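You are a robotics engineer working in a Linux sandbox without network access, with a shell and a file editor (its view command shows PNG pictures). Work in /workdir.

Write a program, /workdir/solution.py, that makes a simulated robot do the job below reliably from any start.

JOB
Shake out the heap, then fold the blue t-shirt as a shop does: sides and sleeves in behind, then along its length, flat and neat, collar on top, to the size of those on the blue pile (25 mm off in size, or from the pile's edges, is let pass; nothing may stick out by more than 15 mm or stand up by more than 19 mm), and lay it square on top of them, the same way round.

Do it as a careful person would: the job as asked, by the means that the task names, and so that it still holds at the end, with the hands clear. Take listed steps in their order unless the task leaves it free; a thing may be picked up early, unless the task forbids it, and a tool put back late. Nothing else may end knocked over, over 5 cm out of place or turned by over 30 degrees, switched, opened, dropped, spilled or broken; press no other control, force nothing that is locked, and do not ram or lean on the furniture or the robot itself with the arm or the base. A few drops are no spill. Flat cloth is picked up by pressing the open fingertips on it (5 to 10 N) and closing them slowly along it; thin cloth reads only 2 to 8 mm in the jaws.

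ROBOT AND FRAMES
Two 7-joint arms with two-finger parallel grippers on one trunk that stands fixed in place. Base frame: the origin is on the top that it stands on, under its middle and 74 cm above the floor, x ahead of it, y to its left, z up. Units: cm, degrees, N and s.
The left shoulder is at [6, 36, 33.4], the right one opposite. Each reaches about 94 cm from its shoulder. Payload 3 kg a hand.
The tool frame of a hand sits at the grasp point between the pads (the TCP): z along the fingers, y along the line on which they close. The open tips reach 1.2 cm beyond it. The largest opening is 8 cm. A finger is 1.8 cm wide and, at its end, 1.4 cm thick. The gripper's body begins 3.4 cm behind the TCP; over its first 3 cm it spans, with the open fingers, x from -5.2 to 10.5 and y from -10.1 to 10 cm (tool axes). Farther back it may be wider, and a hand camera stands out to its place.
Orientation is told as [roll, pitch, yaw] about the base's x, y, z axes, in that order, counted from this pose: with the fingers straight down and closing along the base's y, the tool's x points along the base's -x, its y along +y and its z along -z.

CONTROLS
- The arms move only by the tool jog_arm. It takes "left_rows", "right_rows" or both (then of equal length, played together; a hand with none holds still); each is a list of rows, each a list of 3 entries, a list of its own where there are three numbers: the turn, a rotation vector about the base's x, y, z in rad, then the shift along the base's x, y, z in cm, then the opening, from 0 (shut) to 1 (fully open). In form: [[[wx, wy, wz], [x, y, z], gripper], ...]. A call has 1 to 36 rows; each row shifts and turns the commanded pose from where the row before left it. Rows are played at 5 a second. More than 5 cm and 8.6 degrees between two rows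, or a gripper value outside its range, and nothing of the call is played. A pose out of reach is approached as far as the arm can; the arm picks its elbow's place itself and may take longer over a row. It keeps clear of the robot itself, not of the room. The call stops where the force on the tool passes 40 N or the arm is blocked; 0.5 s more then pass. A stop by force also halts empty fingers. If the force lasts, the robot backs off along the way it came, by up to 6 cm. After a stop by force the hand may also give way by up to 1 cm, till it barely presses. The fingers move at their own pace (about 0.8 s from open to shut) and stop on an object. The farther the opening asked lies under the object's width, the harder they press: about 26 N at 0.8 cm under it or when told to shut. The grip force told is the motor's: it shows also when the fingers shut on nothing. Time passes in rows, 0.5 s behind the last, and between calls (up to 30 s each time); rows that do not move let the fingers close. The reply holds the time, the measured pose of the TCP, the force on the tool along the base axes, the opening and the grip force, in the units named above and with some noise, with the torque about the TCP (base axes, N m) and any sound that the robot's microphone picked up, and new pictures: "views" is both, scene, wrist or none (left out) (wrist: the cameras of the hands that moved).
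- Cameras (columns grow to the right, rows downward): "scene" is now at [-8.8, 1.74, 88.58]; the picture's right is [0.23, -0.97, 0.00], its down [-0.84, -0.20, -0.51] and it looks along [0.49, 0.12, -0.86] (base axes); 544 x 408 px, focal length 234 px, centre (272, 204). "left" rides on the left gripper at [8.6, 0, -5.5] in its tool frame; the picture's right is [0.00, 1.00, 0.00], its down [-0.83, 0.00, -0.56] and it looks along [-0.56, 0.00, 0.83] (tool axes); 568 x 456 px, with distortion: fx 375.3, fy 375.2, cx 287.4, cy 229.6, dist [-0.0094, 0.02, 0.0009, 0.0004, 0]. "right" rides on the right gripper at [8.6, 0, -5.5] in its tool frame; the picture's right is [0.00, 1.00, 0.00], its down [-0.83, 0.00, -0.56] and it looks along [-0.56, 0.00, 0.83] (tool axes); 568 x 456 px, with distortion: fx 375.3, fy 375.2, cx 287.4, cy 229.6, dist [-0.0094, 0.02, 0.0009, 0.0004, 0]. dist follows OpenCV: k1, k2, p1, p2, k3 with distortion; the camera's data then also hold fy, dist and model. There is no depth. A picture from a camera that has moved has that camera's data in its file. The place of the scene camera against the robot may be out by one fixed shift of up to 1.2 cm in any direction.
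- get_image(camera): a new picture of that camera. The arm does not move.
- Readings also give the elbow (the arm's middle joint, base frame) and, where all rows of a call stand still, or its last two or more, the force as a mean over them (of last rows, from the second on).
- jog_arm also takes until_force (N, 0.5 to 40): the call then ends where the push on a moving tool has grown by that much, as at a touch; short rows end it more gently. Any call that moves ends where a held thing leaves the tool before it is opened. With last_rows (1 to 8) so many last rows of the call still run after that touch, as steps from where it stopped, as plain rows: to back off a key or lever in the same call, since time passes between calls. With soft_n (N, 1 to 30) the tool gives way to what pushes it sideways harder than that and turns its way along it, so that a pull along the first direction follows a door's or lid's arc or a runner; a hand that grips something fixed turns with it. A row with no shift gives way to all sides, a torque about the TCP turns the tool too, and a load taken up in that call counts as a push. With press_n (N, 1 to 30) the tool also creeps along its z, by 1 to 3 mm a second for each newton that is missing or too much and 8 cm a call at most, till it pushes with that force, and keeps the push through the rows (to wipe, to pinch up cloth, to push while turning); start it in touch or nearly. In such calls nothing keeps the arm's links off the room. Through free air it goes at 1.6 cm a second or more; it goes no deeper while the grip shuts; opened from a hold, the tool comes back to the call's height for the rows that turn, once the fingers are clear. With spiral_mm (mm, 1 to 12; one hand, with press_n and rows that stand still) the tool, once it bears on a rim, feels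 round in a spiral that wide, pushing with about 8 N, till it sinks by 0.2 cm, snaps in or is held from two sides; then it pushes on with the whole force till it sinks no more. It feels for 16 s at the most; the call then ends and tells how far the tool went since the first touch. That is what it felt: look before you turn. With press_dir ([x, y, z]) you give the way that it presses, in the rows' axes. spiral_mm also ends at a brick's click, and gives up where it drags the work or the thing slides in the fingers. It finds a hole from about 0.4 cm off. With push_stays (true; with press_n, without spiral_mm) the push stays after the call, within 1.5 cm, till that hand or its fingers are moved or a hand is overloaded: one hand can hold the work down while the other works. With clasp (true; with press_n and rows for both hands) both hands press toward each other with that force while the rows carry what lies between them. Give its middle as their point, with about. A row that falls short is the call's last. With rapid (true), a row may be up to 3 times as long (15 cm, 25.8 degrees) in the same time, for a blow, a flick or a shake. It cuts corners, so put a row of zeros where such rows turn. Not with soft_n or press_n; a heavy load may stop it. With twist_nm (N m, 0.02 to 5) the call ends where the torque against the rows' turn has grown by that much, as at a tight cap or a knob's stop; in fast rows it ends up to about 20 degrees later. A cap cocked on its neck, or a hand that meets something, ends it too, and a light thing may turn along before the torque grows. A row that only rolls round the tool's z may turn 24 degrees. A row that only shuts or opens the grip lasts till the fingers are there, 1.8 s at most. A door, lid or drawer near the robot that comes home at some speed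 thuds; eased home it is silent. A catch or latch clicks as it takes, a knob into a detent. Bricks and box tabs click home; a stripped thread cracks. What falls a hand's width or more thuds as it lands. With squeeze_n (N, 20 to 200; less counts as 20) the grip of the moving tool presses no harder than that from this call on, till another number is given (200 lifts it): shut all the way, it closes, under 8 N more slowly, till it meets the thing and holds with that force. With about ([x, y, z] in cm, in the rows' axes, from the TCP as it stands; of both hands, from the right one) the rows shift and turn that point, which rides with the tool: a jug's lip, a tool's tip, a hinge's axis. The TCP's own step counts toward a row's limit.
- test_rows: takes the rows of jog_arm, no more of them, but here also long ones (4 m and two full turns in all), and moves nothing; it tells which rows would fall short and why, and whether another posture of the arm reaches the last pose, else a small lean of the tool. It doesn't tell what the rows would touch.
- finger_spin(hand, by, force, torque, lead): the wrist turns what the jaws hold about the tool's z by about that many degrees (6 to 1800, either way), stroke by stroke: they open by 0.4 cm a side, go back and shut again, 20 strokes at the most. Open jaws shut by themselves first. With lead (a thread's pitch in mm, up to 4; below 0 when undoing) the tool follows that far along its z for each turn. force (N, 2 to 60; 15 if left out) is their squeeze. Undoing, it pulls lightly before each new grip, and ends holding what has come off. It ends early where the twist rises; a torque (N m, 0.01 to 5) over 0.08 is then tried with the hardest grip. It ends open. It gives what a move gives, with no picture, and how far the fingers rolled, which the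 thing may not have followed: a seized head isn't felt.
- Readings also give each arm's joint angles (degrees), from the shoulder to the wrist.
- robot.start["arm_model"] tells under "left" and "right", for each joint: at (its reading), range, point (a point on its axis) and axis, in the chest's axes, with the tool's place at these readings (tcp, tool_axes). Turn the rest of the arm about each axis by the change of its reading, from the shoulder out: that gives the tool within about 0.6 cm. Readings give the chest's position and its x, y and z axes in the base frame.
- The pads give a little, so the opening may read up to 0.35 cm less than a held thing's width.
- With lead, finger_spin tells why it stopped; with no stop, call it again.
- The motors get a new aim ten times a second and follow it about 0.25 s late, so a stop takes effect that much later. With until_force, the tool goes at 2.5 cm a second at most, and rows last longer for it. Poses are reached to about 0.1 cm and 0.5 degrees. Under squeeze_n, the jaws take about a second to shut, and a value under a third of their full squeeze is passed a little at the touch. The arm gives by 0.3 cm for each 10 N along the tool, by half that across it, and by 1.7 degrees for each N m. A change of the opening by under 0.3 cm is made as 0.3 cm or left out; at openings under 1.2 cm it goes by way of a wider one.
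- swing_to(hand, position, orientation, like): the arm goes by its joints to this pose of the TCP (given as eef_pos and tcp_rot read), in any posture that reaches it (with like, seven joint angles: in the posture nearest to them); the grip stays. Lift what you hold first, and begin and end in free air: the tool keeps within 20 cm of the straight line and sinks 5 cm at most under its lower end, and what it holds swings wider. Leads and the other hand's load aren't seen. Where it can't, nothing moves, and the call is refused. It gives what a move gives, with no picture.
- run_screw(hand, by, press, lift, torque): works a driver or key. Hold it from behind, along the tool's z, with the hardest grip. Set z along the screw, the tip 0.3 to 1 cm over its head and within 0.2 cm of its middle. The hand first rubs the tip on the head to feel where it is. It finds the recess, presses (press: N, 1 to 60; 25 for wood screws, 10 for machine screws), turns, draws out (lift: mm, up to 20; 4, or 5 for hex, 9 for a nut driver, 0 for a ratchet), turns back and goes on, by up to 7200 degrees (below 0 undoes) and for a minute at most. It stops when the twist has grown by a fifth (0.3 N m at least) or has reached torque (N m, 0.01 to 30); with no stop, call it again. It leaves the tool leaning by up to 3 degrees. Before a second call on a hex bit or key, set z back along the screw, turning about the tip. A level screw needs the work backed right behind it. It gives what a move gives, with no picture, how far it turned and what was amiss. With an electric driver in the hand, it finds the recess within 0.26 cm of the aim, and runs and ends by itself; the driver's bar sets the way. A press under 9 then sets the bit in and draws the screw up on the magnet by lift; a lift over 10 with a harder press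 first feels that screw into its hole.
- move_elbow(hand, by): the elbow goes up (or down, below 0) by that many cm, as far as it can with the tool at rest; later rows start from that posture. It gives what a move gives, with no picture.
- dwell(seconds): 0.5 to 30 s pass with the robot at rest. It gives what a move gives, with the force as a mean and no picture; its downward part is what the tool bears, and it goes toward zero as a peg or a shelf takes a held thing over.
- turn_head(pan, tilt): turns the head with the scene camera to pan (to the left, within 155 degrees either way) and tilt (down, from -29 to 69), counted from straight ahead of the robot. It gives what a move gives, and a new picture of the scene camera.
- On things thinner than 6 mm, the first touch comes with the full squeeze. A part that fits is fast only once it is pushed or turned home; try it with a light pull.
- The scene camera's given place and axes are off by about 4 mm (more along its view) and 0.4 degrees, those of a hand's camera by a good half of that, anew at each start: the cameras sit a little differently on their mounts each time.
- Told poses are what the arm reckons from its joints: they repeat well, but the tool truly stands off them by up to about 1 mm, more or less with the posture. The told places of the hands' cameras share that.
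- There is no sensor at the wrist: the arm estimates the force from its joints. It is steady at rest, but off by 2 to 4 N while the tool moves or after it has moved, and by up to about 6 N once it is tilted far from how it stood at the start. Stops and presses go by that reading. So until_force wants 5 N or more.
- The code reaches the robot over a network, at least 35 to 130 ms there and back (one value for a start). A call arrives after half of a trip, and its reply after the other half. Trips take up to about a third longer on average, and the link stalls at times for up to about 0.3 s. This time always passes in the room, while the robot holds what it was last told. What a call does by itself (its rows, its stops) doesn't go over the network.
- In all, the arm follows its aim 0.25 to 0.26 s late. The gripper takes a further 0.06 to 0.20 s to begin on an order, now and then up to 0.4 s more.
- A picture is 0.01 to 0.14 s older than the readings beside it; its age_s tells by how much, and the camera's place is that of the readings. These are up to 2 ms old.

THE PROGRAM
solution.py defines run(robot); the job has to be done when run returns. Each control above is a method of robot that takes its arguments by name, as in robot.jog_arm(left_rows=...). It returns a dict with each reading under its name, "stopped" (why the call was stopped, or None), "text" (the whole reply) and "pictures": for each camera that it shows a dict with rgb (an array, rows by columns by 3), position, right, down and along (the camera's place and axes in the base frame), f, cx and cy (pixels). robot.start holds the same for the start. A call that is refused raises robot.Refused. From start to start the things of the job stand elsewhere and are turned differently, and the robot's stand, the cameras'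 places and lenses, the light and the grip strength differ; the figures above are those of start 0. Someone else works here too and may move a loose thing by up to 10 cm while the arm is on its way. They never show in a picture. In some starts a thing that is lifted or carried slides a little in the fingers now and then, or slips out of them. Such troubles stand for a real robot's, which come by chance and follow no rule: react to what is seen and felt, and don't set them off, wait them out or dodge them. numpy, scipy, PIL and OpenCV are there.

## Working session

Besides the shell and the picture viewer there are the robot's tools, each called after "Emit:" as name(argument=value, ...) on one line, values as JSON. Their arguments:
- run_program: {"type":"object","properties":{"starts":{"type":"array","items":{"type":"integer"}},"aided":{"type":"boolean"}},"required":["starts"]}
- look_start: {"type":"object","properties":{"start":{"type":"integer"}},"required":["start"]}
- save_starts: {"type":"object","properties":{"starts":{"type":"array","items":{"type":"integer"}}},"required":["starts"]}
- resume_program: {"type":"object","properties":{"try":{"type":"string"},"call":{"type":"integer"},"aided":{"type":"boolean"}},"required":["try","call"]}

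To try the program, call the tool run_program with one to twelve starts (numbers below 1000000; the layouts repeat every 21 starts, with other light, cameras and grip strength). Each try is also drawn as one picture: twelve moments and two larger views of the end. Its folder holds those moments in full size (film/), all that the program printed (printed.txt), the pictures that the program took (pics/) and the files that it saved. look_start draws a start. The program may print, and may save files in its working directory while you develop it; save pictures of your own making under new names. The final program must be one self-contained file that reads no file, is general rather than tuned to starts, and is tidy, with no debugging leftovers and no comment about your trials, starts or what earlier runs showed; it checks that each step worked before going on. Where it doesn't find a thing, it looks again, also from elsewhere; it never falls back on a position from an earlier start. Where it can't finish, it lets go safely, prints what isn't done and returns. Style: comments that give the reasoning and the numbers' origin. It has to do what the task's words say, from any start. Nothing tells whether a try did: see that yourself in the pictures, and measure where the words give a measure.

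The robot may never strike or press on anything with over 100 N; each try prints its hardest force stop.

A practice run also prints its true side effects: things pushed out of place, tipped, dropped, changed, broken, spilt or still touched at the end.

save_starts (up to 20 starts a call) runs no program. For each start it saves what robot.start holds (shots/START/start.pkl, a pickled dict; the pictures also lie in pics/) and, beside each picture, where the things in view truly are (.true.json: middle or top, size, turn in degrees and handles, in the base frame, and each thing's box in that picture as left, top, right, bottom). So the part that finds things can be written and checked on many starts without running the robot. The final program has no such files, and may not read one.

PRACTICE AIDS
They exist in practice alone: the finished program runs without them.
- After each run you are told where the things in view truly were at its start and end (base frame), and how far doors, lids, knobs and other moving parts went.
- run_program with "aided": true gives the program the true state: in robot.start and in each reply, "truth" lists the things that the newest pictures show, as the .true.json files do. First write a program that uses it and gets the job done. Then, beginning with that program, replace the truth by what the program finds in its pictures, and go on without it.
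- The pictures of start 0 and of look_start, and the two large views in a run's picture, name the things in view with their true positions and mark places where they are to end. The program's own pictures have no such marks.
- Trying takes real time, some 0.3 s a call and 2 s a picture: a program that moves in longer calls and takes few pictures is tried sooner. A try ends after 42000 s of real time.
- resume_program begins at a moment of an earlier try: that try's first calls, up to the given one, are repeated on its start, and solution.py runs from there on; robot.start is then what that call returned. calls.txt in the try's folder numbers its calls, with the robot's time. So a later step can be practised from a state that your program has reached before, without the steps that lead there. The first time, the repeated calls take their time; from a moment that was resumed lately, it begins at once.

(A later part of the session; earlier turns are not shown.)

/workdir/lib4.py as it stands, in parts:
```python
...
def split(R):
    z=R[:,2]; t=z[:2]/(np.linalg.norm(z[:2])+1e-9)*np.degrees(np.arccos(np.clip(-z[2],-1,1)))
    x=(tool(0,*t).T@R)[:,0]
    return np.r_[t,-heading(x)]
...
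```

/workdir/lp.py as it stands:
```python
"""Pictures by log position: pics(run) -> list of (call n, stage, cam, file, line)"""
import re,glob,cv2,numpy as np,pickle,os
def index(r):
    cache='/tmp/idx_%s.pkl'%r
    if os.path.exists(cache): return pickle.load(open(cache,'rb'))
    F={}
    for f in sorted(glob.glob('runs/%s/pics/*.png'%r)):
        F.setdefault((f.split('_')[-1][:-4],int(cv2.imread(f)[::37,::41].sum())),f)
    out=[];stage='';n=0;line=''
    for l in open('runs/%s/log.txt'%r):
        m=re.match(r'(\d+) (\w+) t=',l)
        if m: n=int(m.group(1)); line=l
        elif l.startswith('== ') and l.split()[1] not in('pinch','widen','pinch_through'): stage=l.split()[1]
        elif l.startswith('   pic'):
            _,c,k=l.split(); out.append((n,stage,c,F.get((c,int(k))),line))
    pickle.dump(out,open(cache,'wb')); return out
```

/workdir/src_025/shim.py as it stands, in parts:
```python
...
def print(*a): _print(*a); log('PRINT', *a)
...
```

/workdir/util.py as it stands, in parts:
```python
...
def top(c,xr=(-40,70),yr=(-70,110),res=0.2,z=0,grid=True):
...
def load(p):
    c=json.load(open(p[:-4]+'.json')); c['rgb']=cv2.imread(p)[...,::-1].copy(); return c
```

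Emit:
run_program(starts=[100,101,102,103,104,105,106,107,108,109,110,111], aided=false)

```text
start 100: the program ran to its end; ended at 373 s after 135 calls; force stops 1, the hardest at 56 N; side effects: none; picture: runs/025_start100/film.png
truly, at the start (base frame, cm): blue t-shirt middle [43.8, 10.8, 4.4], its own corners (two of the hem, then the upper outer ends) [[42.9, 20.2, 0.4], [45.6, 9.8, 0.2], [31.2, 18.9, 1.2], [49.7, 17.7, 0.1]], the middle of its top edge [40.6, -0.1, 0.5], 12% lying open
truly, at the end (base frame, cm): blue t-shirt middle [37.1, 62.9, 5.8], its own corners (two of the hem, then the upper outer ends) [[22.3, 61.3, 5.7], [21.1, 70.1, 5.6], [32.8, 55.5, 5.7], [28.4, 66.3, 6.1]], the middle of its top edge [20.2, 64.6, 4.9], 28% lying open; folded blue t-shirt middle [35.1, 62.3, 3.7], turned 93.0 degrees; folded blue t-shirt middle [34.1, 61.7, 1.7], turned 91.0 degrees
Shaken in the hold: diagonal
Shaken in the hold: sleeves
Shaken in the hold: last diagonal
Shaken in the hold: side, front
The sides are folded in to 24.8 cm.
The shirt lies 2.3 cm from its place, and up to 1.6 cm over the edges of the pile.
The shirt lies 2.2 cm from its place, and up to 1.4 cm over the edges of the pile.
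The shirt lies folded on the pile.

start 101: the program ran to its end; ended at 1489 s after 494 calls; force stops 0; side effects: none; picture: runs/025_start101/film.png
truly, at the start (base frame, cm): blue t-shirt middle [43.8, 10.8, 4.4], its own corners (two of the hem, then the upper outer ends) [[42.9, 20.2, 0.4], [45.6, 9.8, 0.2], [31.2, 18.9, 1.2], [49.7, 17.7, 0.1]], the middle of its top edge [40.6, -0.1, 0.5], 12% lying open
truly, at the end (base frame, cm): blue t-shirt middle [34.2, 56.9, 5.9], its own corners (two of the hem, then the upper outer ends) [[20.2, 58.2, 5.3], [17.8, 61.9, 5.6], [32.0, 50.3, 6.3], [26.3, 63.5, 6.9]], the middle of its top edge [16.8, 57.1, 5.0], 26% lying open; folded blue t-shirt middle [31.8, 57.6, 3.7], turned 90.0 degrees; folded blue t-shirt middle [31.3, 57.4, 1.7], turned 87.0 degrees
Shaken in the hold: diagonal
Shaken in the hold: sleeves
Shaken in the hold: last diagonal
Shaken in the hold: side, front
Attempt 1 failed: the print does not lie as on the pile
Shaken in the hold: other
Shaken in the hold: askew
Shaken in the hold: other
Shaken in the hold: diagonal
Shaken in the hold: other
Shaken in the hold: diagonal
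Shaken in the hold: sleeves
Shaken in the hold: last diagonal
Shaken in the hold: side, front
The sides are folded in to 26.8 cm.
The shirt lies 2.4 cm from its place, and up to 4.1 cm over the edges of the pile.
Attempt 2 failed: the shirt sticks out over the pile
Shaken in the hold: other
Shaken in the hold: askew
Shaken in the hold: other
Shaken in the hold: other
Shaken in the hold: askew
Shaken in the hold: other
Shaken in the hold: diagonal
Shaken in the hold: sleeves
Shaken in the hold: last diagonal
Shaken in the hold: side, back
Shaken in the hold: last diagonal
Shaken in the hold: side, front
The sides are folded in to 24.0 cm.
A push went wrong: something lies where the fingers should go down
The shirt lies 1.4 cm from its place, and up to 0.7 cm over the edges of the pile.
The shirt lies 1.2 cm from its place, and up to 1.0 cm over the edges of the pile.
The shirt lies folded on the pile.

start 102: the program ran to its end; ended at 395 s after 140 calls; force stops 0; side effects: none; picture: runs/025_start102/film.png
truly, at the start (base frame, cm): blue t-shirt middle [39.2, 9.2, 4.4], its own corners (two of the hem, then the upper outer ends) [[40.1, -0.2, 0.4], [37.4, 10.2, 0.2], [51.8, 1.1, 1.2], [33.3, 2.3, 0.1]], the middle of its top edge [42.4, 20.1, 0.5], 12% lying open
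truly, at the end (base frame, cm): blue t-shirt middle [37.1, 53.4, 5.8], its own corners (two of the hem, then the upper outer ends) [[22.4, 52.2, 5.5], [23.0, 57.0, 5.7], [30.7, 47.8, 5.6], [32.1, 59.9, 6.3]], the middle of its top edge [19.7, 53.5, 4.9], 28% lying open
Shaken in the hold: sleeves
Shaken in the hold: last diagonal
Shaken in the hold: side, front
The sides are folded in to 25.0 cm.
The shirt lies 2.0 cm from its place, and up to 2.2 cm over the edges of the pile.
The shirt lies 2.0 cm from its place, and up to 2.6 cm over the edges of the pile.
Not done: the shirt sticks out over the pile

start 103: the program ran to its end; ended at 356 s after 131 calls; force stops 0; side effects: none; picture: runs/025_start103/film.png
truly, at the start (base frame, cm): blue t-shirt middle [43.8, 10.8, 4.4], its own corners (two of the hem, then the upper outer ends) [[42.9, 20.2, 0.4], [45.6, 9.8, 0.2], [31.2, 18.9, 1.2], [49.7, 17.7, 0.1]], the middle of its top edge [40.6, -0.1, 0.5], 12% lying open
truly, at the end (base frame, cm): blue t-shirt middle [33.2, 59.5, 5.9], its own corners (two of the hem, then the upper outer ends) [[20.6, 57.2, 5.9], [17.7, 62.2, 5.8], [28.9, 50.9, 5.6], [23.7, 64.7, 6.1]], the middle of its top edge [15.6, 58.2, 4.9], 27% lying open; folded blue t-shirt middle [31.4, 59.7, 3.7], turned 98.0 degrees; folded blue t-shirt middle [31.1, 58.5, 1.7], turned 95.0 degrees
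Shaken in the hold: diagonal
Shaken in the hold: sleeves
Shaken in the hold: last diagonal
Shaken in the hold: side, front
The sides are folded in to 23.8 cm.
The shirt lies 0.6 cm from its place, and up to 0.7 cm over the edges of the pile.
The shirt lies 0.8 cm from its place, and up to 0.9 cm over the edges of the pile.
The shirt lies folded on the pile.

start 104: the program ran to its end; ended at 415 s after 146 calls; force stops 0; side effects: none; picture: runs/025_start104/film.png
truly, at the start (base frame, cm): blue t-shirt middle [43.8, 10.8, 4.4], its own corners (two of the hem, then the upper outer ends) [[42.9, 20.2, 0.4], [45.6, 9.8, 0.2], [31.2, 18.9, 1.2], [49.7, 17.7, 0.1]], the middle of its top edge [40.6, -0.1, 0.5], 12% lying open
truly, at the end (base frame, cm): blue t-shirt middle [35.8, 62.0, 5.9], its own corners (two of the hem, then the upper outer ends) [[21.5, 61.7, 5.7], [20.4, 68.4, 5.8], [31.8, 55.4, 5.6], [29.3, 66.6, 5.9]], the middle of its top edge [19.4, 64.1, 5.5], 27% lying open; folded blue t-shirt middle [34.1, 62.0, 3.7], turned 88.0 degrees; folded blue t-shirt middle [33.6, 62.0, 1.7], turned 85.0 degrees
Shaken in the hold: diagonal
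Shaken in the hold: sleeves
Shaken in the hold: last diagonal
Shaken in the hold: side, front
The sides are folded in to 25.0 cm.
The shirt lies 1.2 cm from its place, and up to 0.5 cm over the edges of the pile.
The shirt lies 1.2 cm from its place, and up to 0.5 cm over the edges of the pile.
The shirt lies folded on the pile.

start 105: the program ran to its end; ended at 461 s after 161 calls; force stops 0; side effects: none; picture: runs/025_start105/film.png
truly, at the start (base frame, cm): blue t-shirt middle [43.8, 10.8, 4.4], its own corners (two of the hem, then the upper outer ends) [[42.9, 20.2, 0.4], [45.6, 9.8, 0.2], [31.2, 18.9, 1.2], [49.7, 17.7, 0.1]], the middle of its top edge [40.6, -0.1, 0.5], 12% lying open
truly, at the end (base frame, cm): blue t-shirt middle [38.7, 59.4, 5.9], its own corners (two of the hem, then the upper outer ends) [[24.1, 57.2, 5.6], [22.9, 63.3, 5.7], [34.3, 50.8, 5.6], [31.9, 64.3, 6.5]], the middle of its top edge [21.4, 61.7, 5.0], 26% lying open; folded blue t-shirt middle [36.5, 60.5, 3.7], turned 90.0 degrees; folded blue t-shirt middle [35.9, 60.1, 1.7], turned 88.0 degrees
Shaken in the hold: diagonal
Shaken in the hold: diagonal
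Shaken in the hold: diagonal
Shaken in the hold: diagonal
Shaken in the hold: sleeves
Shaken in the hold: last diagonal
Shaken in the hold: side, front
The sides are folded in to 23.8 cm.
The shirt lies 1.1 cm from its place, and up to 1.0 cm over the edges of the pile.
The shirt lies 0.9 cm from its place, and up to 1.0 cm over the edges of the pile.
The shirt lies folded on the pile.

start 106: the program ran to its end; ended at 396 s after 149 calls; force stops 0; side effects: none; picture: runs/025_start106/film.png
truly, at the start (base frame, cm): blue t-shirt middle [39.2, 9.2, 4.4], its own corners (two of the hem, then the upper outer ends) [[40.1, -0.2, 0.4], [37.4, 10.2, 0.2], [51.8, 1.1, 1.2], [33.3, 2.3, 0.1]], the middle of its top edge [42.4, 20.1, 0.5], 12% lying open
truly, at the end (base frame, cm): blue t-shirt middle [39.1, 62.5, 5.9], its own corners (two of the hem, then the upper outer ends) [[24.2, 59.3, 5.6], [23.1, 65.8, 5.7], [35.1, 54.6, 5.6], [32.5, 69.3, 6.1]], the middle of its top edge [21.7, 62.9, 4.9], 26% lying open; folded blue t-shirt middle [37.1, 62.5, 3.7], turned 93.0 degrees; folded blue t-shirt middle [36.0, 61.9, 1.7], turned 91.0 degrees
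Shaken in the hold: sleeves
Shaken in the hold: last diagonal
Shaken in the hold: side, front
The sides are folded in to 23.5 cm.
The shirt lies 1.7 cm from its place, and up to 0.7 cm over the edges of the pile.
The shirt lies 1.6 cm from its place, and up to 0.6 cm over the edges of the pile.
The shirt lies folded on the pile.

start 107: the program ran to its end; ended at 558 s after 177 calls; force stops 0; side effects: none; picture: runs/025_start107/film.png
truly, at the start (base frame, cm): blue t-shirt middle [43.8, 10.8, 4.4], its own corners (two of the hem, then the upper outer ends) [[42.9, 20.2, 0.4], [45.6, 9.8, 0.2], [31.2, 18.9, 1.2], [49.7, 17.7, 0.1]], the middle of its top edge [40.6, -0.1, 0.5], 12% lying open
truly, at the end (base frame, cm): blue t-shirt middle [36.2, 57.6, 5.9], its own corners (two of the hem, then the upper outer ends) [[23.0, 53.2, 5.4], [22.2, 61.7, 5.9], [31.7, 52.5, 6.2], [29.4, 61.7, 7.2]], the middle of its top edge [17.3, 58.0, 4.9], 28% lying open; folded blue t-shirt middle [34.5, 57.6, 3.7], turned 92.0 degrees; folded blue t-shirt middle [34.0, 57.1, 1.7], turned 90.0 degrees
Shaken in the hold: diagonal
Shaken in the hold: sleeves
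Shaken in the hold: last diagonal
Taking hold again: the left hand has no cloth
Shaken in the hold: diagonal
Shaken in the hold: sleeves
Shaken in the hold: last diagonal
Shaken in the hold: side, back
Shaken in the hold: last diagonal
Shaken in the hold: side, front
The sides are folded in to 25.9 cm.
The shirt lies 0.9 cm from its place, and up to 0.5 cm over the edges of the pile.
The shirt lies 0.7 cm from its place, and up to 0.5 cm over the edges of the pile.
The shirt lies folded on the pile.

start 108: the program ran to its end; ended at 561 s after 188 calls; force stops 0; side effects: none; picture: runs/025_start108/film.png
truly, at the start (base frame, cm): blue t-shirt middle [43.8, 10.8, 4.4], its own corners (two of the hem, then the upper outer ends) [[42.9, 20.2, 0.4], [45.6, 9.8, 0.2], [31.2, 18.9, 1.2], [49.7, 17.7, 0.1]], the middle of its top edge [40.6, -0.1, 0.5], 12% lying open
truly, at the end (base frame, cm): blue t-shirt middle [36.8, 52.5, 6.0], its own corners (two of the hem, then the upper outer ends) [[22.8, 51.0, 5.4], [22.6, 55.8, 5.7], [31.8, 45.0, 5.7], [31.1, 59.9, 6.8]], the middle of its top edge [18.7, 51.6, 4.9], 27% lying open; folded blue t-shirt middle [35.1, 52.5, 3.7], turned 91.0 degrees; folded blue t-shirt middle [34.5, 52.1, 1.7], turned 88.0 degrees
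Shaken in the hold: diagonal
Shaken in the hold: sleeves
Shaken in the hold: last diagonal
Taking hold again: the left hand has no cloth
Shaken in the hold: other
Shaken in the hold: askew
Shaken in the hold: other
Shaken in the hold: diagonal
Shaken in the hold: sleeves
Shaken in the hold: last diagonal
Shaken in the hold: side, front
The sides are folded in to 24.0 cm.
The shirt lies 0.7 cm from its place, and up to 0.4 cm over the edges of the pile.
The shirt lies 0.6 cm from its place, and up to 0.5 cm over the edges of the pile.
The shirt lies folded on the pile.

start 109: the program ran to its end; ended at 424 s after 145 calls; force stops 0; side effects: none; picture: runs/025_start109/film.png
truly, at the start (base frame, cm): blue t-shirt middle [43.8, 10.8, 4.4], its own corners (two of the hem, then the upper outer ends) [[42.9, 20.2, 0.4], [45.6, 9.8, 0.2], [31.2, 18.9, 1.2], [49.7, 17.7, 0.1]], the middle of its top edge [40.6, -0.1, 0.5], 12% lying open
truly, at the end (base frame, cm): blue t-shirt middle [35.0, 55.7, 5.9], its own corners (two of the hem, then the upper outer ends) [[21.6, 56.9, 5.7], [19.7, 62.5, 5.7], [30.1, 50.3, 5.6], [26.9, 60.4, 6.2]], the middle of its top edge [18.0, 59.2, 4.9], 27% lying open; folded blue t-shirt middle [33.3, 55.8, 3.7], turned 87.0 degrees; folded blue t-shirt middle [32.8, 55.9, 1.7], turned 84.0 degrees
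Shaken in the hold: diagonal
Shaken in the hold: sleeves
Shaken in the hold: last diagonal
Shaken in the hold: side, front
The sides are folded in to 24.0 cm.
The shirt lies 1.1 cm from its place, and up to 0.3 cm over the edges of the pile.
The shirt lies 1.1 cm from its place, and up to 0.2 cm over the edges of the pile.
The shirt lies folded on the pile.

start 110: the program ran to its end; ended at 435 s after 152 calls; force stops 0; side effects: none; picture: runs/025_start110/film.png
truly, at the start (base frame, cm): blue t-shirt middle [43.8, 10.8, 4.4], its own corners (two of the hem, then the upper outer ends) [[42.9, 20.2, 0.4], [45.6, 9.8, 0.2], [31.2, 18.9, 1.2], [49.7, 17.7, 0.1]], the middle of its top edge [40.6, -0.1, 0.5], 12% lying open
truly, at the end (base frame, cm): blue t-shirt middle [35.4, 57.4, 5.9], its own corners (two of the hem, then the upper outer ends) [[22.7, 56.6, 5.6], [22.0, 61.9, 5.6], [30.8, 49.7, 5.7], [27.5, 63.2, 6.3]], the middle of its top edge [17.2, 58.5, 4.9], 27% lying open; folded blue t-shirt middle [33.2, 58.5, 3.7], turned 87.0 degrees; folded blue t-shirt middle [32.8, 58.5, 1.7], turned 84.0 degrees
Shaken in the hold: diagonal
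Shaken in the hold: sleeves
Shaken in the hold: last diagonal
Shaken in the hold: side, front
The sides are folded in to 24.4 cm.
The shirt lies 1.2 cm from its place, and up to 0.9 cm over the edges of the pile.
The shirt lies 1.2 cm from its place, and up to 0.9 cm over the edges of the pile.
The shirt lies folded on the pile.

start 111: the program ran to its end; ended at 366 s after 127 calls; force stops 0; side effects: none; picture: runs/025_start111/film.png
truly, at the start (base frame, cm): blue t-shirt middle [39.2, 9.2, 4.4], its own corners (two of the hem, then the upper outer ends) [[40.1, -0.2, 0.4], [37.4, 10.2, 0.2], [51.8, 1.1, 1.2], [33.3, 2.3, 0.1]], the middle of its top edge [42.4, 20.1, 0.5], 12% lying open
truly, at the end (base frame, cm): blue t-shirt middle [35.5, 59.3, 5.9], its own corners (two of the hem, then the upper outer ends) [[23.4, 56.2, 6.1], [19.3, 63.4, 5.6], [32.5, 53.0, 5.6], [26.7, 63.1, 6.1]], the middle of its top edge [18.1, 57.7, 4.9], 27% lying open; folded blue t-shirt middle [33.3, 59.6, 3.7], turned 96.0 degrees; folded blue t-shirt middle [33.0, 58.7, 1.7], turned 93.0 degrees
Shaken in the hold: sleeves
Shaken in the hold: last diagonal
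Shaken in the hold: side, front
The sides are folded in to 26.0 cm.
The shirt lies 0.6 cm from its place, and up to 1.6 cm over the edges of the pile.
The shirt lies 0.6 cm from its place, and up to 1.8 cm over the edges of the pile.
The shirt lies folded on the pile.
```

```bash
cd /workdir; ls runs/025_start100 runs/025_start100/pics | head -120 | tr '\n' ' '; cat st.py util.py; cat runs/025_start100/pics/002_left.json; stat -c '%y %n' runs/025_start*/printed.txt
```

```text
runs/025_start100: calls.txt film film.png pics printed.txt solution.py  runs/025_start100/pics: 000_left.json 000_left.png 000_right.json 000_right.png 000_scene.json 000_scene.png 001_scene.json 001_scene.png 002_left.json 002_left.png 002_right.json 002_right.png 003_left.json 003_left.png 003_right.json 003_right.png 014_left.json 014_left.png 014_right.json 014_right.png 022_scene.json 022_scene.png 024_left.json 024_left.png 033_scene.json 033_scene.png 035_left.json 035_left.png 045_scene.json 045_scene.png 047_right.json 047_right.png 056_scene.json 056_scene.png 060_left.json 060_left.png 060_right.json 060_right.png 069_scene.json 069_scene.png 070_scene.json 070_scene.png 072_left.json 072_left.png 072_right.json 072_right.png 088_left.json 088_left.png 088_right.json 088_right.png 089_left.json 089_left.png 089_right.json 089_right.png 097_left.json 097_left.png 097_right.json 097_right.png 106_left.json 106_left.png 106_right.json 106_right.png 114_left.json 114_left.png 114_right.json 114_right.png 121_left.json 121_left.png 121_right.json 121_right.png 122_left.json 122_left.png 122_right.json 122_right.png 136_left.json 136_left.png 136_right.json 136_right.png 144_left.json 144_left.png 144_right.json 144_right.png 151_left.json 151_left.png 151_right.json 151_right.png 159_left.json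 159_left.png 159_right.json 159_right.png 165_left.json 165_left.png 165_right.json 165_right.png 166_left.json 166_left.png 166_right.json 166_right.png """stages of a run as top views: st.py RUN starts..."""
import sys,re,cv2,numpy as np
from lp import index
from util import top,load
def campos(f): return np.array(load(f)['position'])
def stage_pics(r):
    I=[x for x in index(r) if x[2]=='left' and x[3]]
    def first(st,k=0):
        L=[x for x in I if x[1]==st]; return L[k][3] if L else None
    pk=[x for x in I if x[1]=='see_packet']
    return dict(lay=first('fold_line'),strip=first('see_strip'),packet=pk[0][3] if pk else None,stack=first('check_stack'),end=I[-1][3] if first('return_pile') or first('check_stack') else None)
if __name__=='__main__':
  rows=[]
  for s in sys.argv[2:]:
    r='%s_start%s'%(sys.argv[1],s); P=stage_pics(r); row=[]
    for k,xr,yr,z in (('lay',(15,65),(-42,30),.3),('strip',(15,65),(-45,32),1),('packet',(15,65),(-42,6),2),('stack',(17,67),(-3,47),6),('end',None,None,6)):
        if k=='end':
            c=campos(P[k]) if P[k] else [35,60]; xr,yr=(8,58),(c[1]-30,c[1]+16)
        w=len(np.arange(yr[1],yr[0],-.2)); im=top(load(P[k]),xr,yr,.2,z)[:250] if P[k] else np.zeros((250,w,3),np.uint8)
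        row.append(im[:,:{'end':230}.get(k,999)])
    im=np.hstack(row); cv2.putText(im,s,(25,240),0,0.8,(0,0,0),2); rows.append(im)
  cv2.imwrite('/tmp/m.png',np.vstack(rows))
import numpy as np, cv2, json, pickle
def project(c,P):
    P=np.asarray(P,float)-np.asarray(c['position'])
    z=P@np.asarray(c['along']); z=np.where(z<1e-3,1e-3,z)
    x=P@np.asarray(c['right'])/z; y=P@np.asarray(c['down'])/z
    if 'dist' in c:
        k1,k2,p1,p2,k3=c['dist']; r2=np.minimum(x*x+y*y,2.0); g=1+k1*r2+k2*r2**2+k3*r2**3
        x,y=x*g+2*p1*x*y+p2*(r2+2*x*x),y*g+p1*(r2+2*y*y)+2*p2*x*y
    return np.stack([c['cx']+c['f']*x,c['cy']+c.get('fy',c['f'])*y],-1)
def top(c,xr=(-40,70),yr=(-70,110),res=0.2,z=0,grid=True):
    xs=np.arange(xr[1],xr[0],-res); ys=np.arange(yr[1],yr[0],-res)
    X,Y=np.meshgrid(xs,ys,indexing='ij')
    uv=project(c,np.stack([X,Y,X*0+z],-1)).astype(np.float32)
    im=cv2.remap(np.ascontiguousarray(c['rgb'][...,::-1]),uv[...,0],uv[...,1],cv2.INTER_CUBIC)
    if grid:
        ov=im.copy()
        for x in range(-100,150,10):
            r=int(round((xr[1]-x)/res)); cv2.line(ov,(0,r),(im.shape[1],r),(0,255,255),1); cv2.putText(im,str(x),(2,r-2),0,0.4,(0,0,255),1);cv2.putText(ov,str(x),(2,r-2),0,0.4,(0,0,255),1)
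        for y in range(-150,150,10):
            r=int(round((yr[1]-y)/res)); cv2.line(ov,(r,0),(r,im.shape[0]),(0,255,255),1); cv2.putText(im,str(y),(r+2,12),0,0.4,(0,0,255),1);cv2.putText(ov,str(y),(r+2,12),0,0.4,(0,0,255),1)
        im=cv2.addWeighted(im,0.75,ov,0.25,0)
    return im
def load(p):
    c=json.load(open(p[:-4]+'.json')); c['rgb']=cv2.imread(p)[...,::-1].copy(); return c
{"position": [45.36, 55.95, 54.3], "right": [-0.0004, 1.0, -0.0019], "down": [1.0, 0.0004, 0.0044], "along": [0.0044, -0.0019, -1.0], "f": 375.3, "cx": 287.4, "cy": 229.6, "fy": 375.2, "dist": [-0.0094, 0.02, 0.0009, 0.0004, 0], "model": "radial", "age_s": 0.044}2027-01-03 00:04:09.477956127 +0000 runs/025_start100/printed.txt
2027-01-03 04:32:05.885234154 +0000 runs/025_start101/printed.txt
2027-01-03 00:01:18.784624233 +0000 runs/025_start102/printed.txt
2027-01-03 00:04:32.009955115 +0000 runs/025_start103/printed.txt
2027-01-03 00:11:05.321937452 +0000 runs/025_start104/printed.txt
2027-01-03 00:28:16.477891144 +0000 runs/025_start105/printed.txt
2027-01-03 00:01:16.049963916 +0000 runs/025_start106/printed.txt
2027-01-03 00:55:15.189818449 +0000 runs/025_start107/printed.txt
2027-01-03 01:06:45.809787435 +0000 runs/025_start108/printed.txt
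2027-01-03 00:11:51.569935375 +0000 runs/025_start109/printed.txt
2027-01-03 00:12:16.841934240 +0000 runs/025_start110/printed.txt
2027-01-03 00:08:30.477944406 +0000 runs/025_start111/printed.txt
```

```bash
cd /workdir; cat > su.py <<'E'
"""stages of an unlogged run as top views: su.py RUN starts..."""
import sys,glob,cv2,json,numpy as np
from util import top,load
def lefts(r):
    out=[]
    for f in sorted(glob.glob('runs/%s/pics/*_left.json'%r),key=lambda f:int(f.split('/')[-1].split('_')[0])):
        c=json.load(open(f)); p=np.array(c['position']); a=np.array(c['along'])
        kind='look' if a[2]<-0.96 and abs(p[2]-54.3)<2.5 else 'survey' if p[2]>58 and abs(p[1])<5 else 'other'
        out.append((f[:-5]+'.png',kind,p))
    return out
def attempts(r):
    L=lefts(r); A=[]; i=0
    while i<len(L)-1:
        if L[i][1]=='survey' and L[i+1][1]=='survey' and L[i-1][1]=='other':
            a=dict(lay=L[i][0],strip=L[i+1][0],packet=None,before=None,stack=None,end=None); j=i+2; looks=[]
            while j<len(L) and L[j][1]=='look': looks.append(L[j]); j+=1
            pk=[k for k,x in enumerate(looks) if x[2][1]<2]
            if pk: a['packet']=looks[pk[0]][0]
            if len(pk)>1 and len(looks)>pk[1]+1: a['before']=looks[pk[1]-1][0]; a['stack']=looks[pk[1]+1][0]; a['end']=looks[-1][0]
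            A.append(a); i=j
        else: i+=1
    return A
if __name__=='__main__':
  rows=[]
  for s in sys.argv[2:]:
   for P in attempts('%s_start%s'%(sys.argv[1],s)):
    row=[]
    for k,xr,yr,z in (('lay',(15,65),(-42,30),.3),('strip',(15,65),(-45,32),1),('packet',(15,65),(-42,6),2),('stack',(17,67),(-3,47),6),('end',None,None,6)):
        if k=='end':
            c=load(P[k])['position'] if P[k] else [35,60]; xr,yr=(8,58),(round(c[1])-23,round(c[1])+23)
        w=len(np.arange(yr[1],yr[0],-.2)); im=top(load(P[k]),xr,yr,.2,z)[:250] if P[k] else np.zeros((250,w,3),np.uint8)
        row.append(im[:,:{'end':230}.get(k,999)])
    im=np.hstack(row); cv2.putText(im,s,(25,240),0,0.8,(0,0,0),2); rows.append(im)
  cv2.imwrite('/tmp/m.png',np.vstack(rows))
E
python3 su.py 025 100 101 102
```

```text
(no output)
```

View /tmp/m.png

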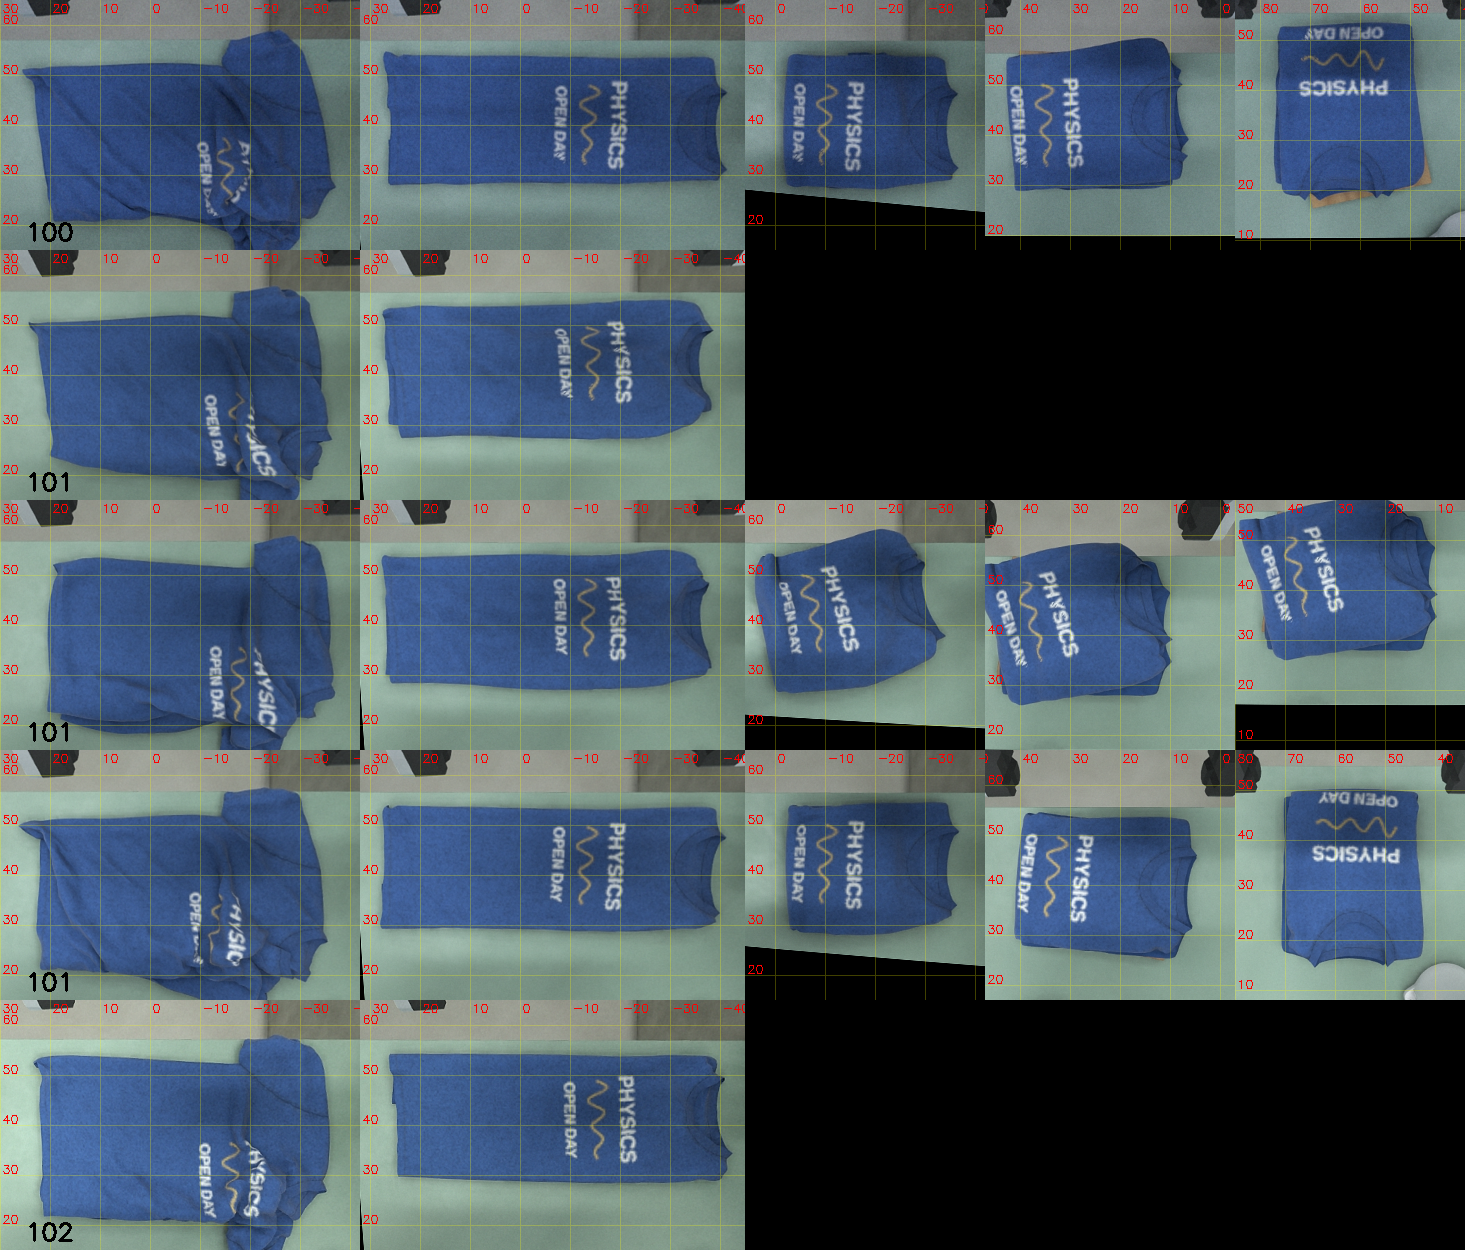

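```bash
cd /workdir; python3 -c "
from su import *
for x in lefts('025_start102'): print(x[0][-14:],x[1],x[2],load(x[0])['along'])"
```

```text
s/000_left.png other [52.97 20.   34.45] [0.5621, 0.001, -0.827]
s/002_left.png look [43.15 51.42 54.19] [0.0066, -0.0057, -1.0]
s/003_left.png survey [37.93  1.18 59.7 ] [0.106, -0.1331, -0.9854]
s/014_left.png other [45.84 25.38 36.71] [-0.001, -0.4168, -0.909]
s/025_left.png other [36.67 23.74 39.39] [-0.2091, -0.3353, -0.9186]
s/049_left.png survey [37.96  1.25 59.7 ] [0.1088, -0.141, -0.984]
s/060_left.png survey [37.77  1.2  59.64] [0.1119, -0.1425, -0.9834]
s/076_left.png other [44.07 -8.49 52.96] [0.2153, -0.2226, -0.9509]
s/078_left.png look [38.91 52.18 54.15] [0.0038, -0.004, -1.0]
s/086_left.png look [38.31 62.24 54.2 ] [0.0076, 0.0041, -1.0]
s/093_left.png look [44.5  55.05 54.2 ] [0.0007, -0.005, -1.0]
s/100_left.png look [50.33 51.11 54.26] [0.0008, -0.0012, -1.0]
s/108_left.png look [46.91 22.39 54.25] [-0.0034, 0.0023, -1.0]
s/109_left.png other [44.26 -8.32 52.86] [0.2151, -0.2247, -0.9504]
s/124_left.png look [45.8  22.34 54.28] [0.008, 0.0032, -1.0]
s/131_left.png look [49.71 38.75 54.23] [-0.0001, 0.0072, -1.0]
s/138_left.png look [49.25 41.48 54.18] [0.0031, 0.0031, -1.0]
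s/145_left.png look [39.13 50.62 54.11] [0.0077, 0.0045, -1.0]
s/152_left.png look [39.88 61.6  54.14] [0.0043, 0.0009, -1.0]
s/158_left.png look [41.09 65.3  54.24] [0.0037, 0.0009, -1.0]
s/166_left.png look [39.65 52.1  54.2 ] [0.0083, 0.0061, -0.9999]
s/167_left.png look [39.83 53.12 54.22] [0.0046, -0.0052, -1.0]
```

```bash
cd /workdir; sed -i 's/a\[2\]<-0.96 and abs(p\[2\]-54.3)<2.5/abs(p[2]-53)<3.5/' su.py; python3 su.py 025 102 103 104 105 106; cp /tmp/m.png /tmp/m1.png; python3 su.py 025 107 108 109 110 111
```

```text
(no output)
```

View /tmp/m1.png

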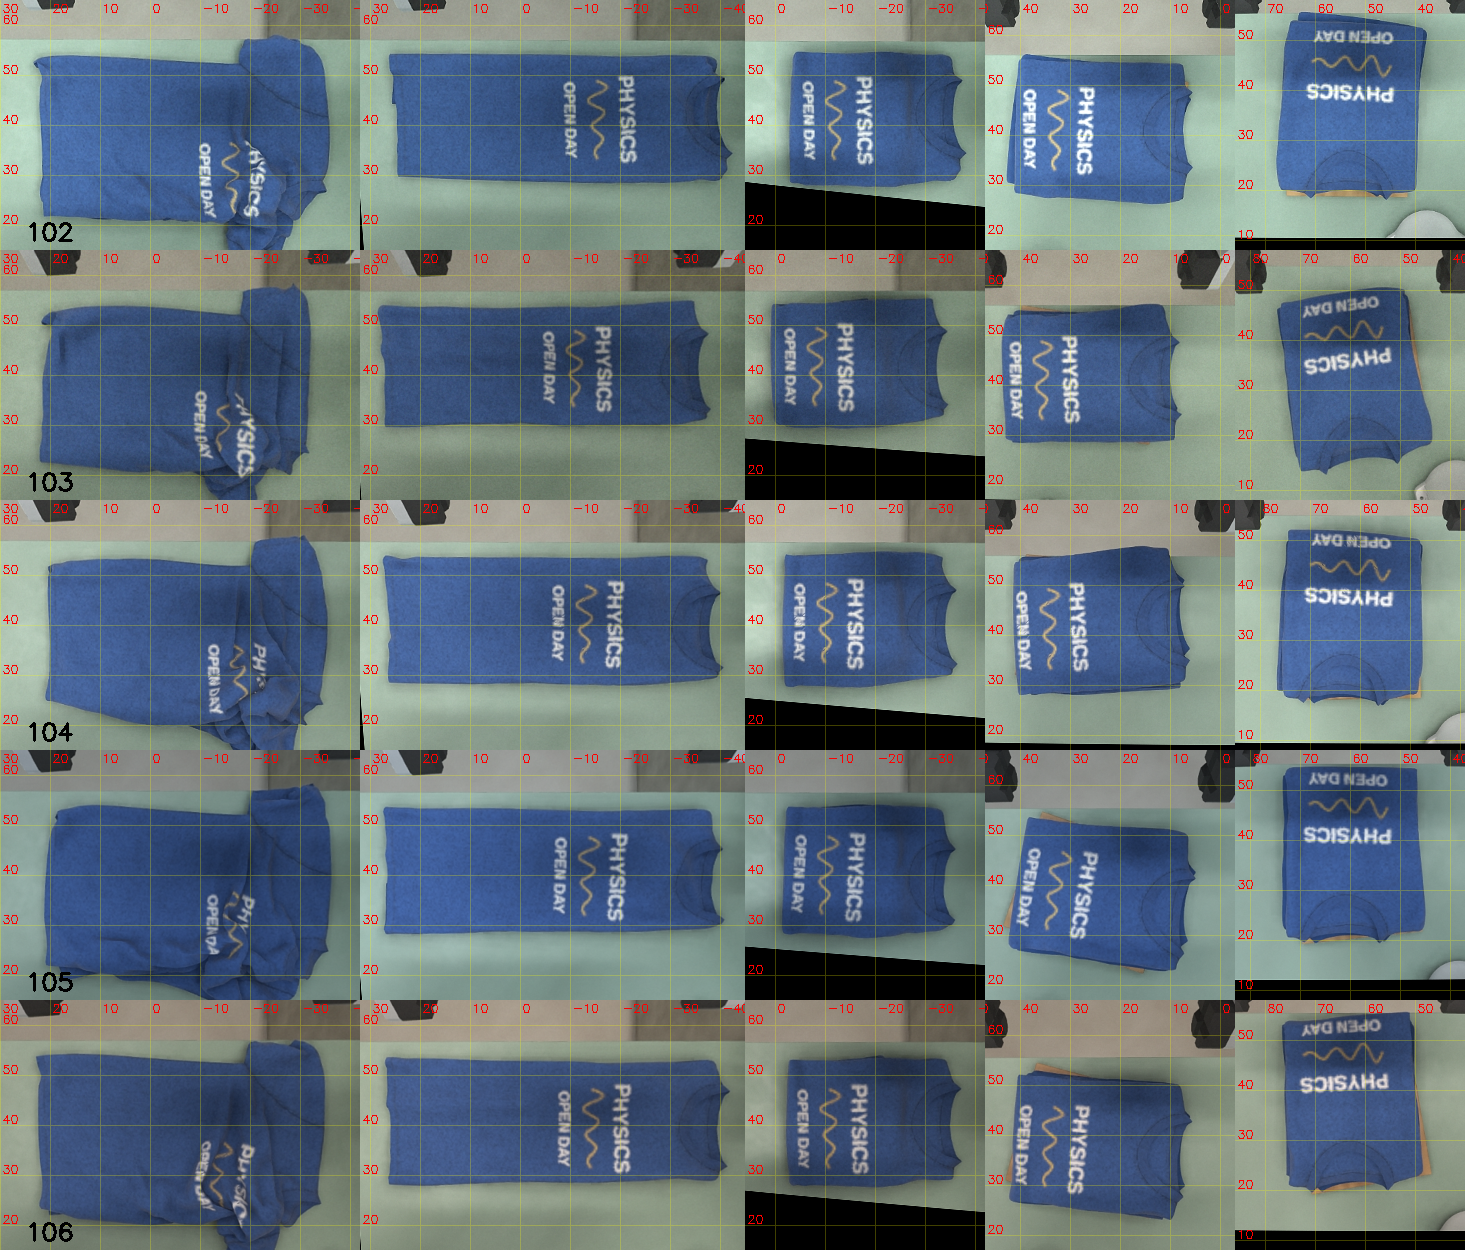

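View /tmp/m.png

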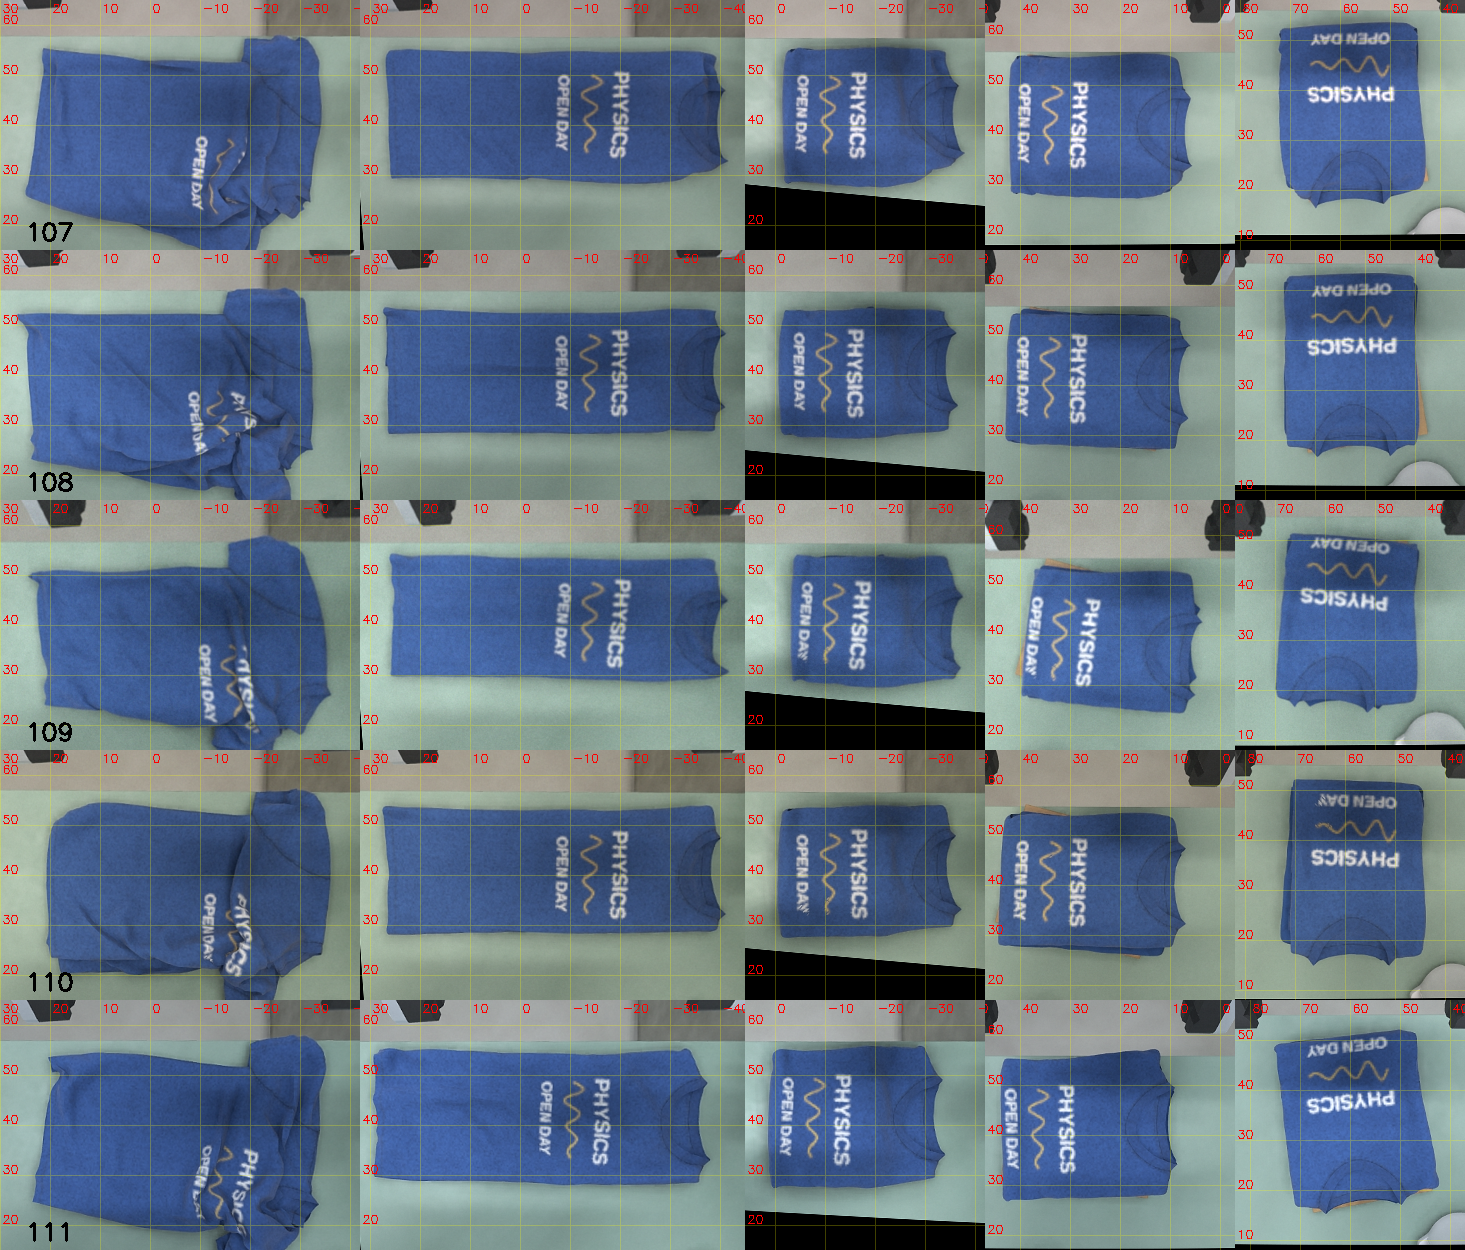

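```bash
cd /workdir; ls shots/0 shots/0/pics; python3 -c "
import json,glob
for f in glob.glob('shots/0/pics/*scene*.true.json'):
    j=json.load(open(f))
    for t in (j if isinstance(j,list) else j.get('things',j)): print(t)
"; grep -h -A3 "== return_pile" runs/024_start{1,6,9,14}/log.txt | grep truth | cut -c1-300; for n in 1 6 9 14; do grep -E "truth|--> see_pile" runs/024_start$n/log.txt | grep -B1 see_pile | tail -2 | cut -c1-330; done
```

```text
shots/0:
pics
start.pkl

shots/0/pics:
000_left.json
000_left.png
000_left.true.json
000_right.json
000_right.png
000_right.true.json
000_scene.json
000_scene.png
000_scene.true.json
{'name': 'blue t-shirt', 'centre': [43.8, 10.8, 4.4], 'corners': [[50.8, 19.9, 0.3], [29.2, 17.4, 0.7], [36.6, -0.1, 1.0], [51.3, 4.5, 6.1]], 'top_z': 14.4, 'own_corners': [[42.9, 20.2, 0.4], [45.6, 9.8, 0.2], [31.2, 18.9, 1.2], [49.7, 17.7, 0.1]], 'lies_open': 0.12, 'neck': [40.6, -0.1, 0.5], 'box': [253, 171, 305, 227]}
   truth [[49.0, 13.1, 5.5], [43.1, 11.7, 5.8], [51.2, 19.7, 5.6], [38.2, 19.0, 6.2]] [41.9, 7.5, 4.9] 0.28 8.3 [[55.9, 42.2, 5.7], [30.0, 39.4, 5.2], [30.6, 7.2, 5.9], [55.8, 8.9, 6.6]] [43.5, 25.4, 6.0]
   truth [[43.4, 12.0, 5.7], [37.2, 10.0, 6.2], [46.9, 19.6, 5.6], [37.0, 15.7, 6.7]] [37.3, 7.8, 5.0] 0.26 8.3 [[53.8, 40.5, 6.1], [27.4, 38.0, 7.0], [30.1, 5.4, 6.8], [54.7, 9.7, 7.1]] [40.7, 24.5, 6.0]
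   truth [[41.5, 14.8, 5.5], [35.9, 15.2, 5.6], [43.5, 18.8, 5.6], [34.5, 20.3, 6.6]] [42.6, 8.1, 4.9] 0.3 8.1 [[55.3, 42.4, 6.2], [29.3, 44.1, 6.8], [27.6, 9.7, 6.7], [54.6, 8.4, 4.2]] [41.2, 27.0, 5.7]
   truth [[43.6, 7.4, 5.0], [37.4, 10.3, 5.7], [42.6, 17.3, 5.2], [33.6, 17.7, 6.7]] [44.1, 6.3, 5.1] 0.28 8.4 [[55.4, 38.1, 6.4], [28.3, 39.6, 6.4], [27.1, 8.3, 7.6], [54.6, 7.3, 6.6]] [40.9, 23.5, 5.9]
   truth [[24.6, 55.5, 5.5], [22.8, 61.4, 5.8], [31.3, 53.8, 5.6], [29.7, 66.7, 6.2]] [18.5, 62.2, 4.9] 0.28 8.4 [[49.9, 76.0, 6.2], [17.5, 73.5, 5.9], [20.8, 48.4, 6.6], [54.0, 50.6, 5.7]] [36.5, 61.8, 6.0]
--> see_pile None (Rect(34.4 62.4 a=3.8 35.2x27.4), [('folde', 35.9, 62.1, 94.0), ('folde', 33.9, 61.6, 92.0)])
   truth [[23.3, 55.1, 5.6], [20.5, 60.9, 6.1], [31.3, 52.5, 5.6], [26.2, 61.8, 6.6]] [18.4, 60.5, 5.0] 0.26 8.3 [[49.2, 72.5, 6.8], [15.2, 67.4, 6.8], [22.2, 43.5, 7.1], [52.8, 48.0, 6.0]] [35.4, 59.1, 6.0]
--> see_pile None (Rect(34.2 59.3 a=6.5 35.4x27.6), [('folde', 33.7, 59.6, 97.0), ('folde', 33.4, 58.5, 94.0)])
   truth [[22.8, 60.5, 5.5], [22.2, 66.1, 5.6], [27.0, 59.2, 5.6], [26.8, 68.3, 6.7]] [16.3, 58.2, 4.9] 0.3 8.0 [[49.4, 77.7, 6.8], [15.7, 73.8, 5.6], [18.8, 46.4, 4.2], [52.5, 51.8, 6.1]] [34.7, 62.9, 5.7]
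--> see_pile None (Rect(33.3 62.9 a=7.4 35.4x27.7), [('folde', 33.9, 62.6, 97.0), ('folde', 32.9, 61.4, 96.0)])
   truth [[22.4, 47.3, 5.0], [24.8, 53.8, 5.7], [32.2, 49.2, 5.2], [31.9, 58.2, 6.7]] [21.3, 46.8, 5.1] 0.28 8.4 [[53.3, 65.2, 6.3], [22.0, 63.8, 7.6], [23.2, 36.4, 6.6], [53.9, 38.1, 6.4]] [38.2, 51.4, 5.9]
--> see_pile None (Rect(36.7 50.3 a=5.1 35.0x27.3), [('folde', 36.5, 50.6, 95.0), ('folde', 36.2, 49.8, 92.0)])
```

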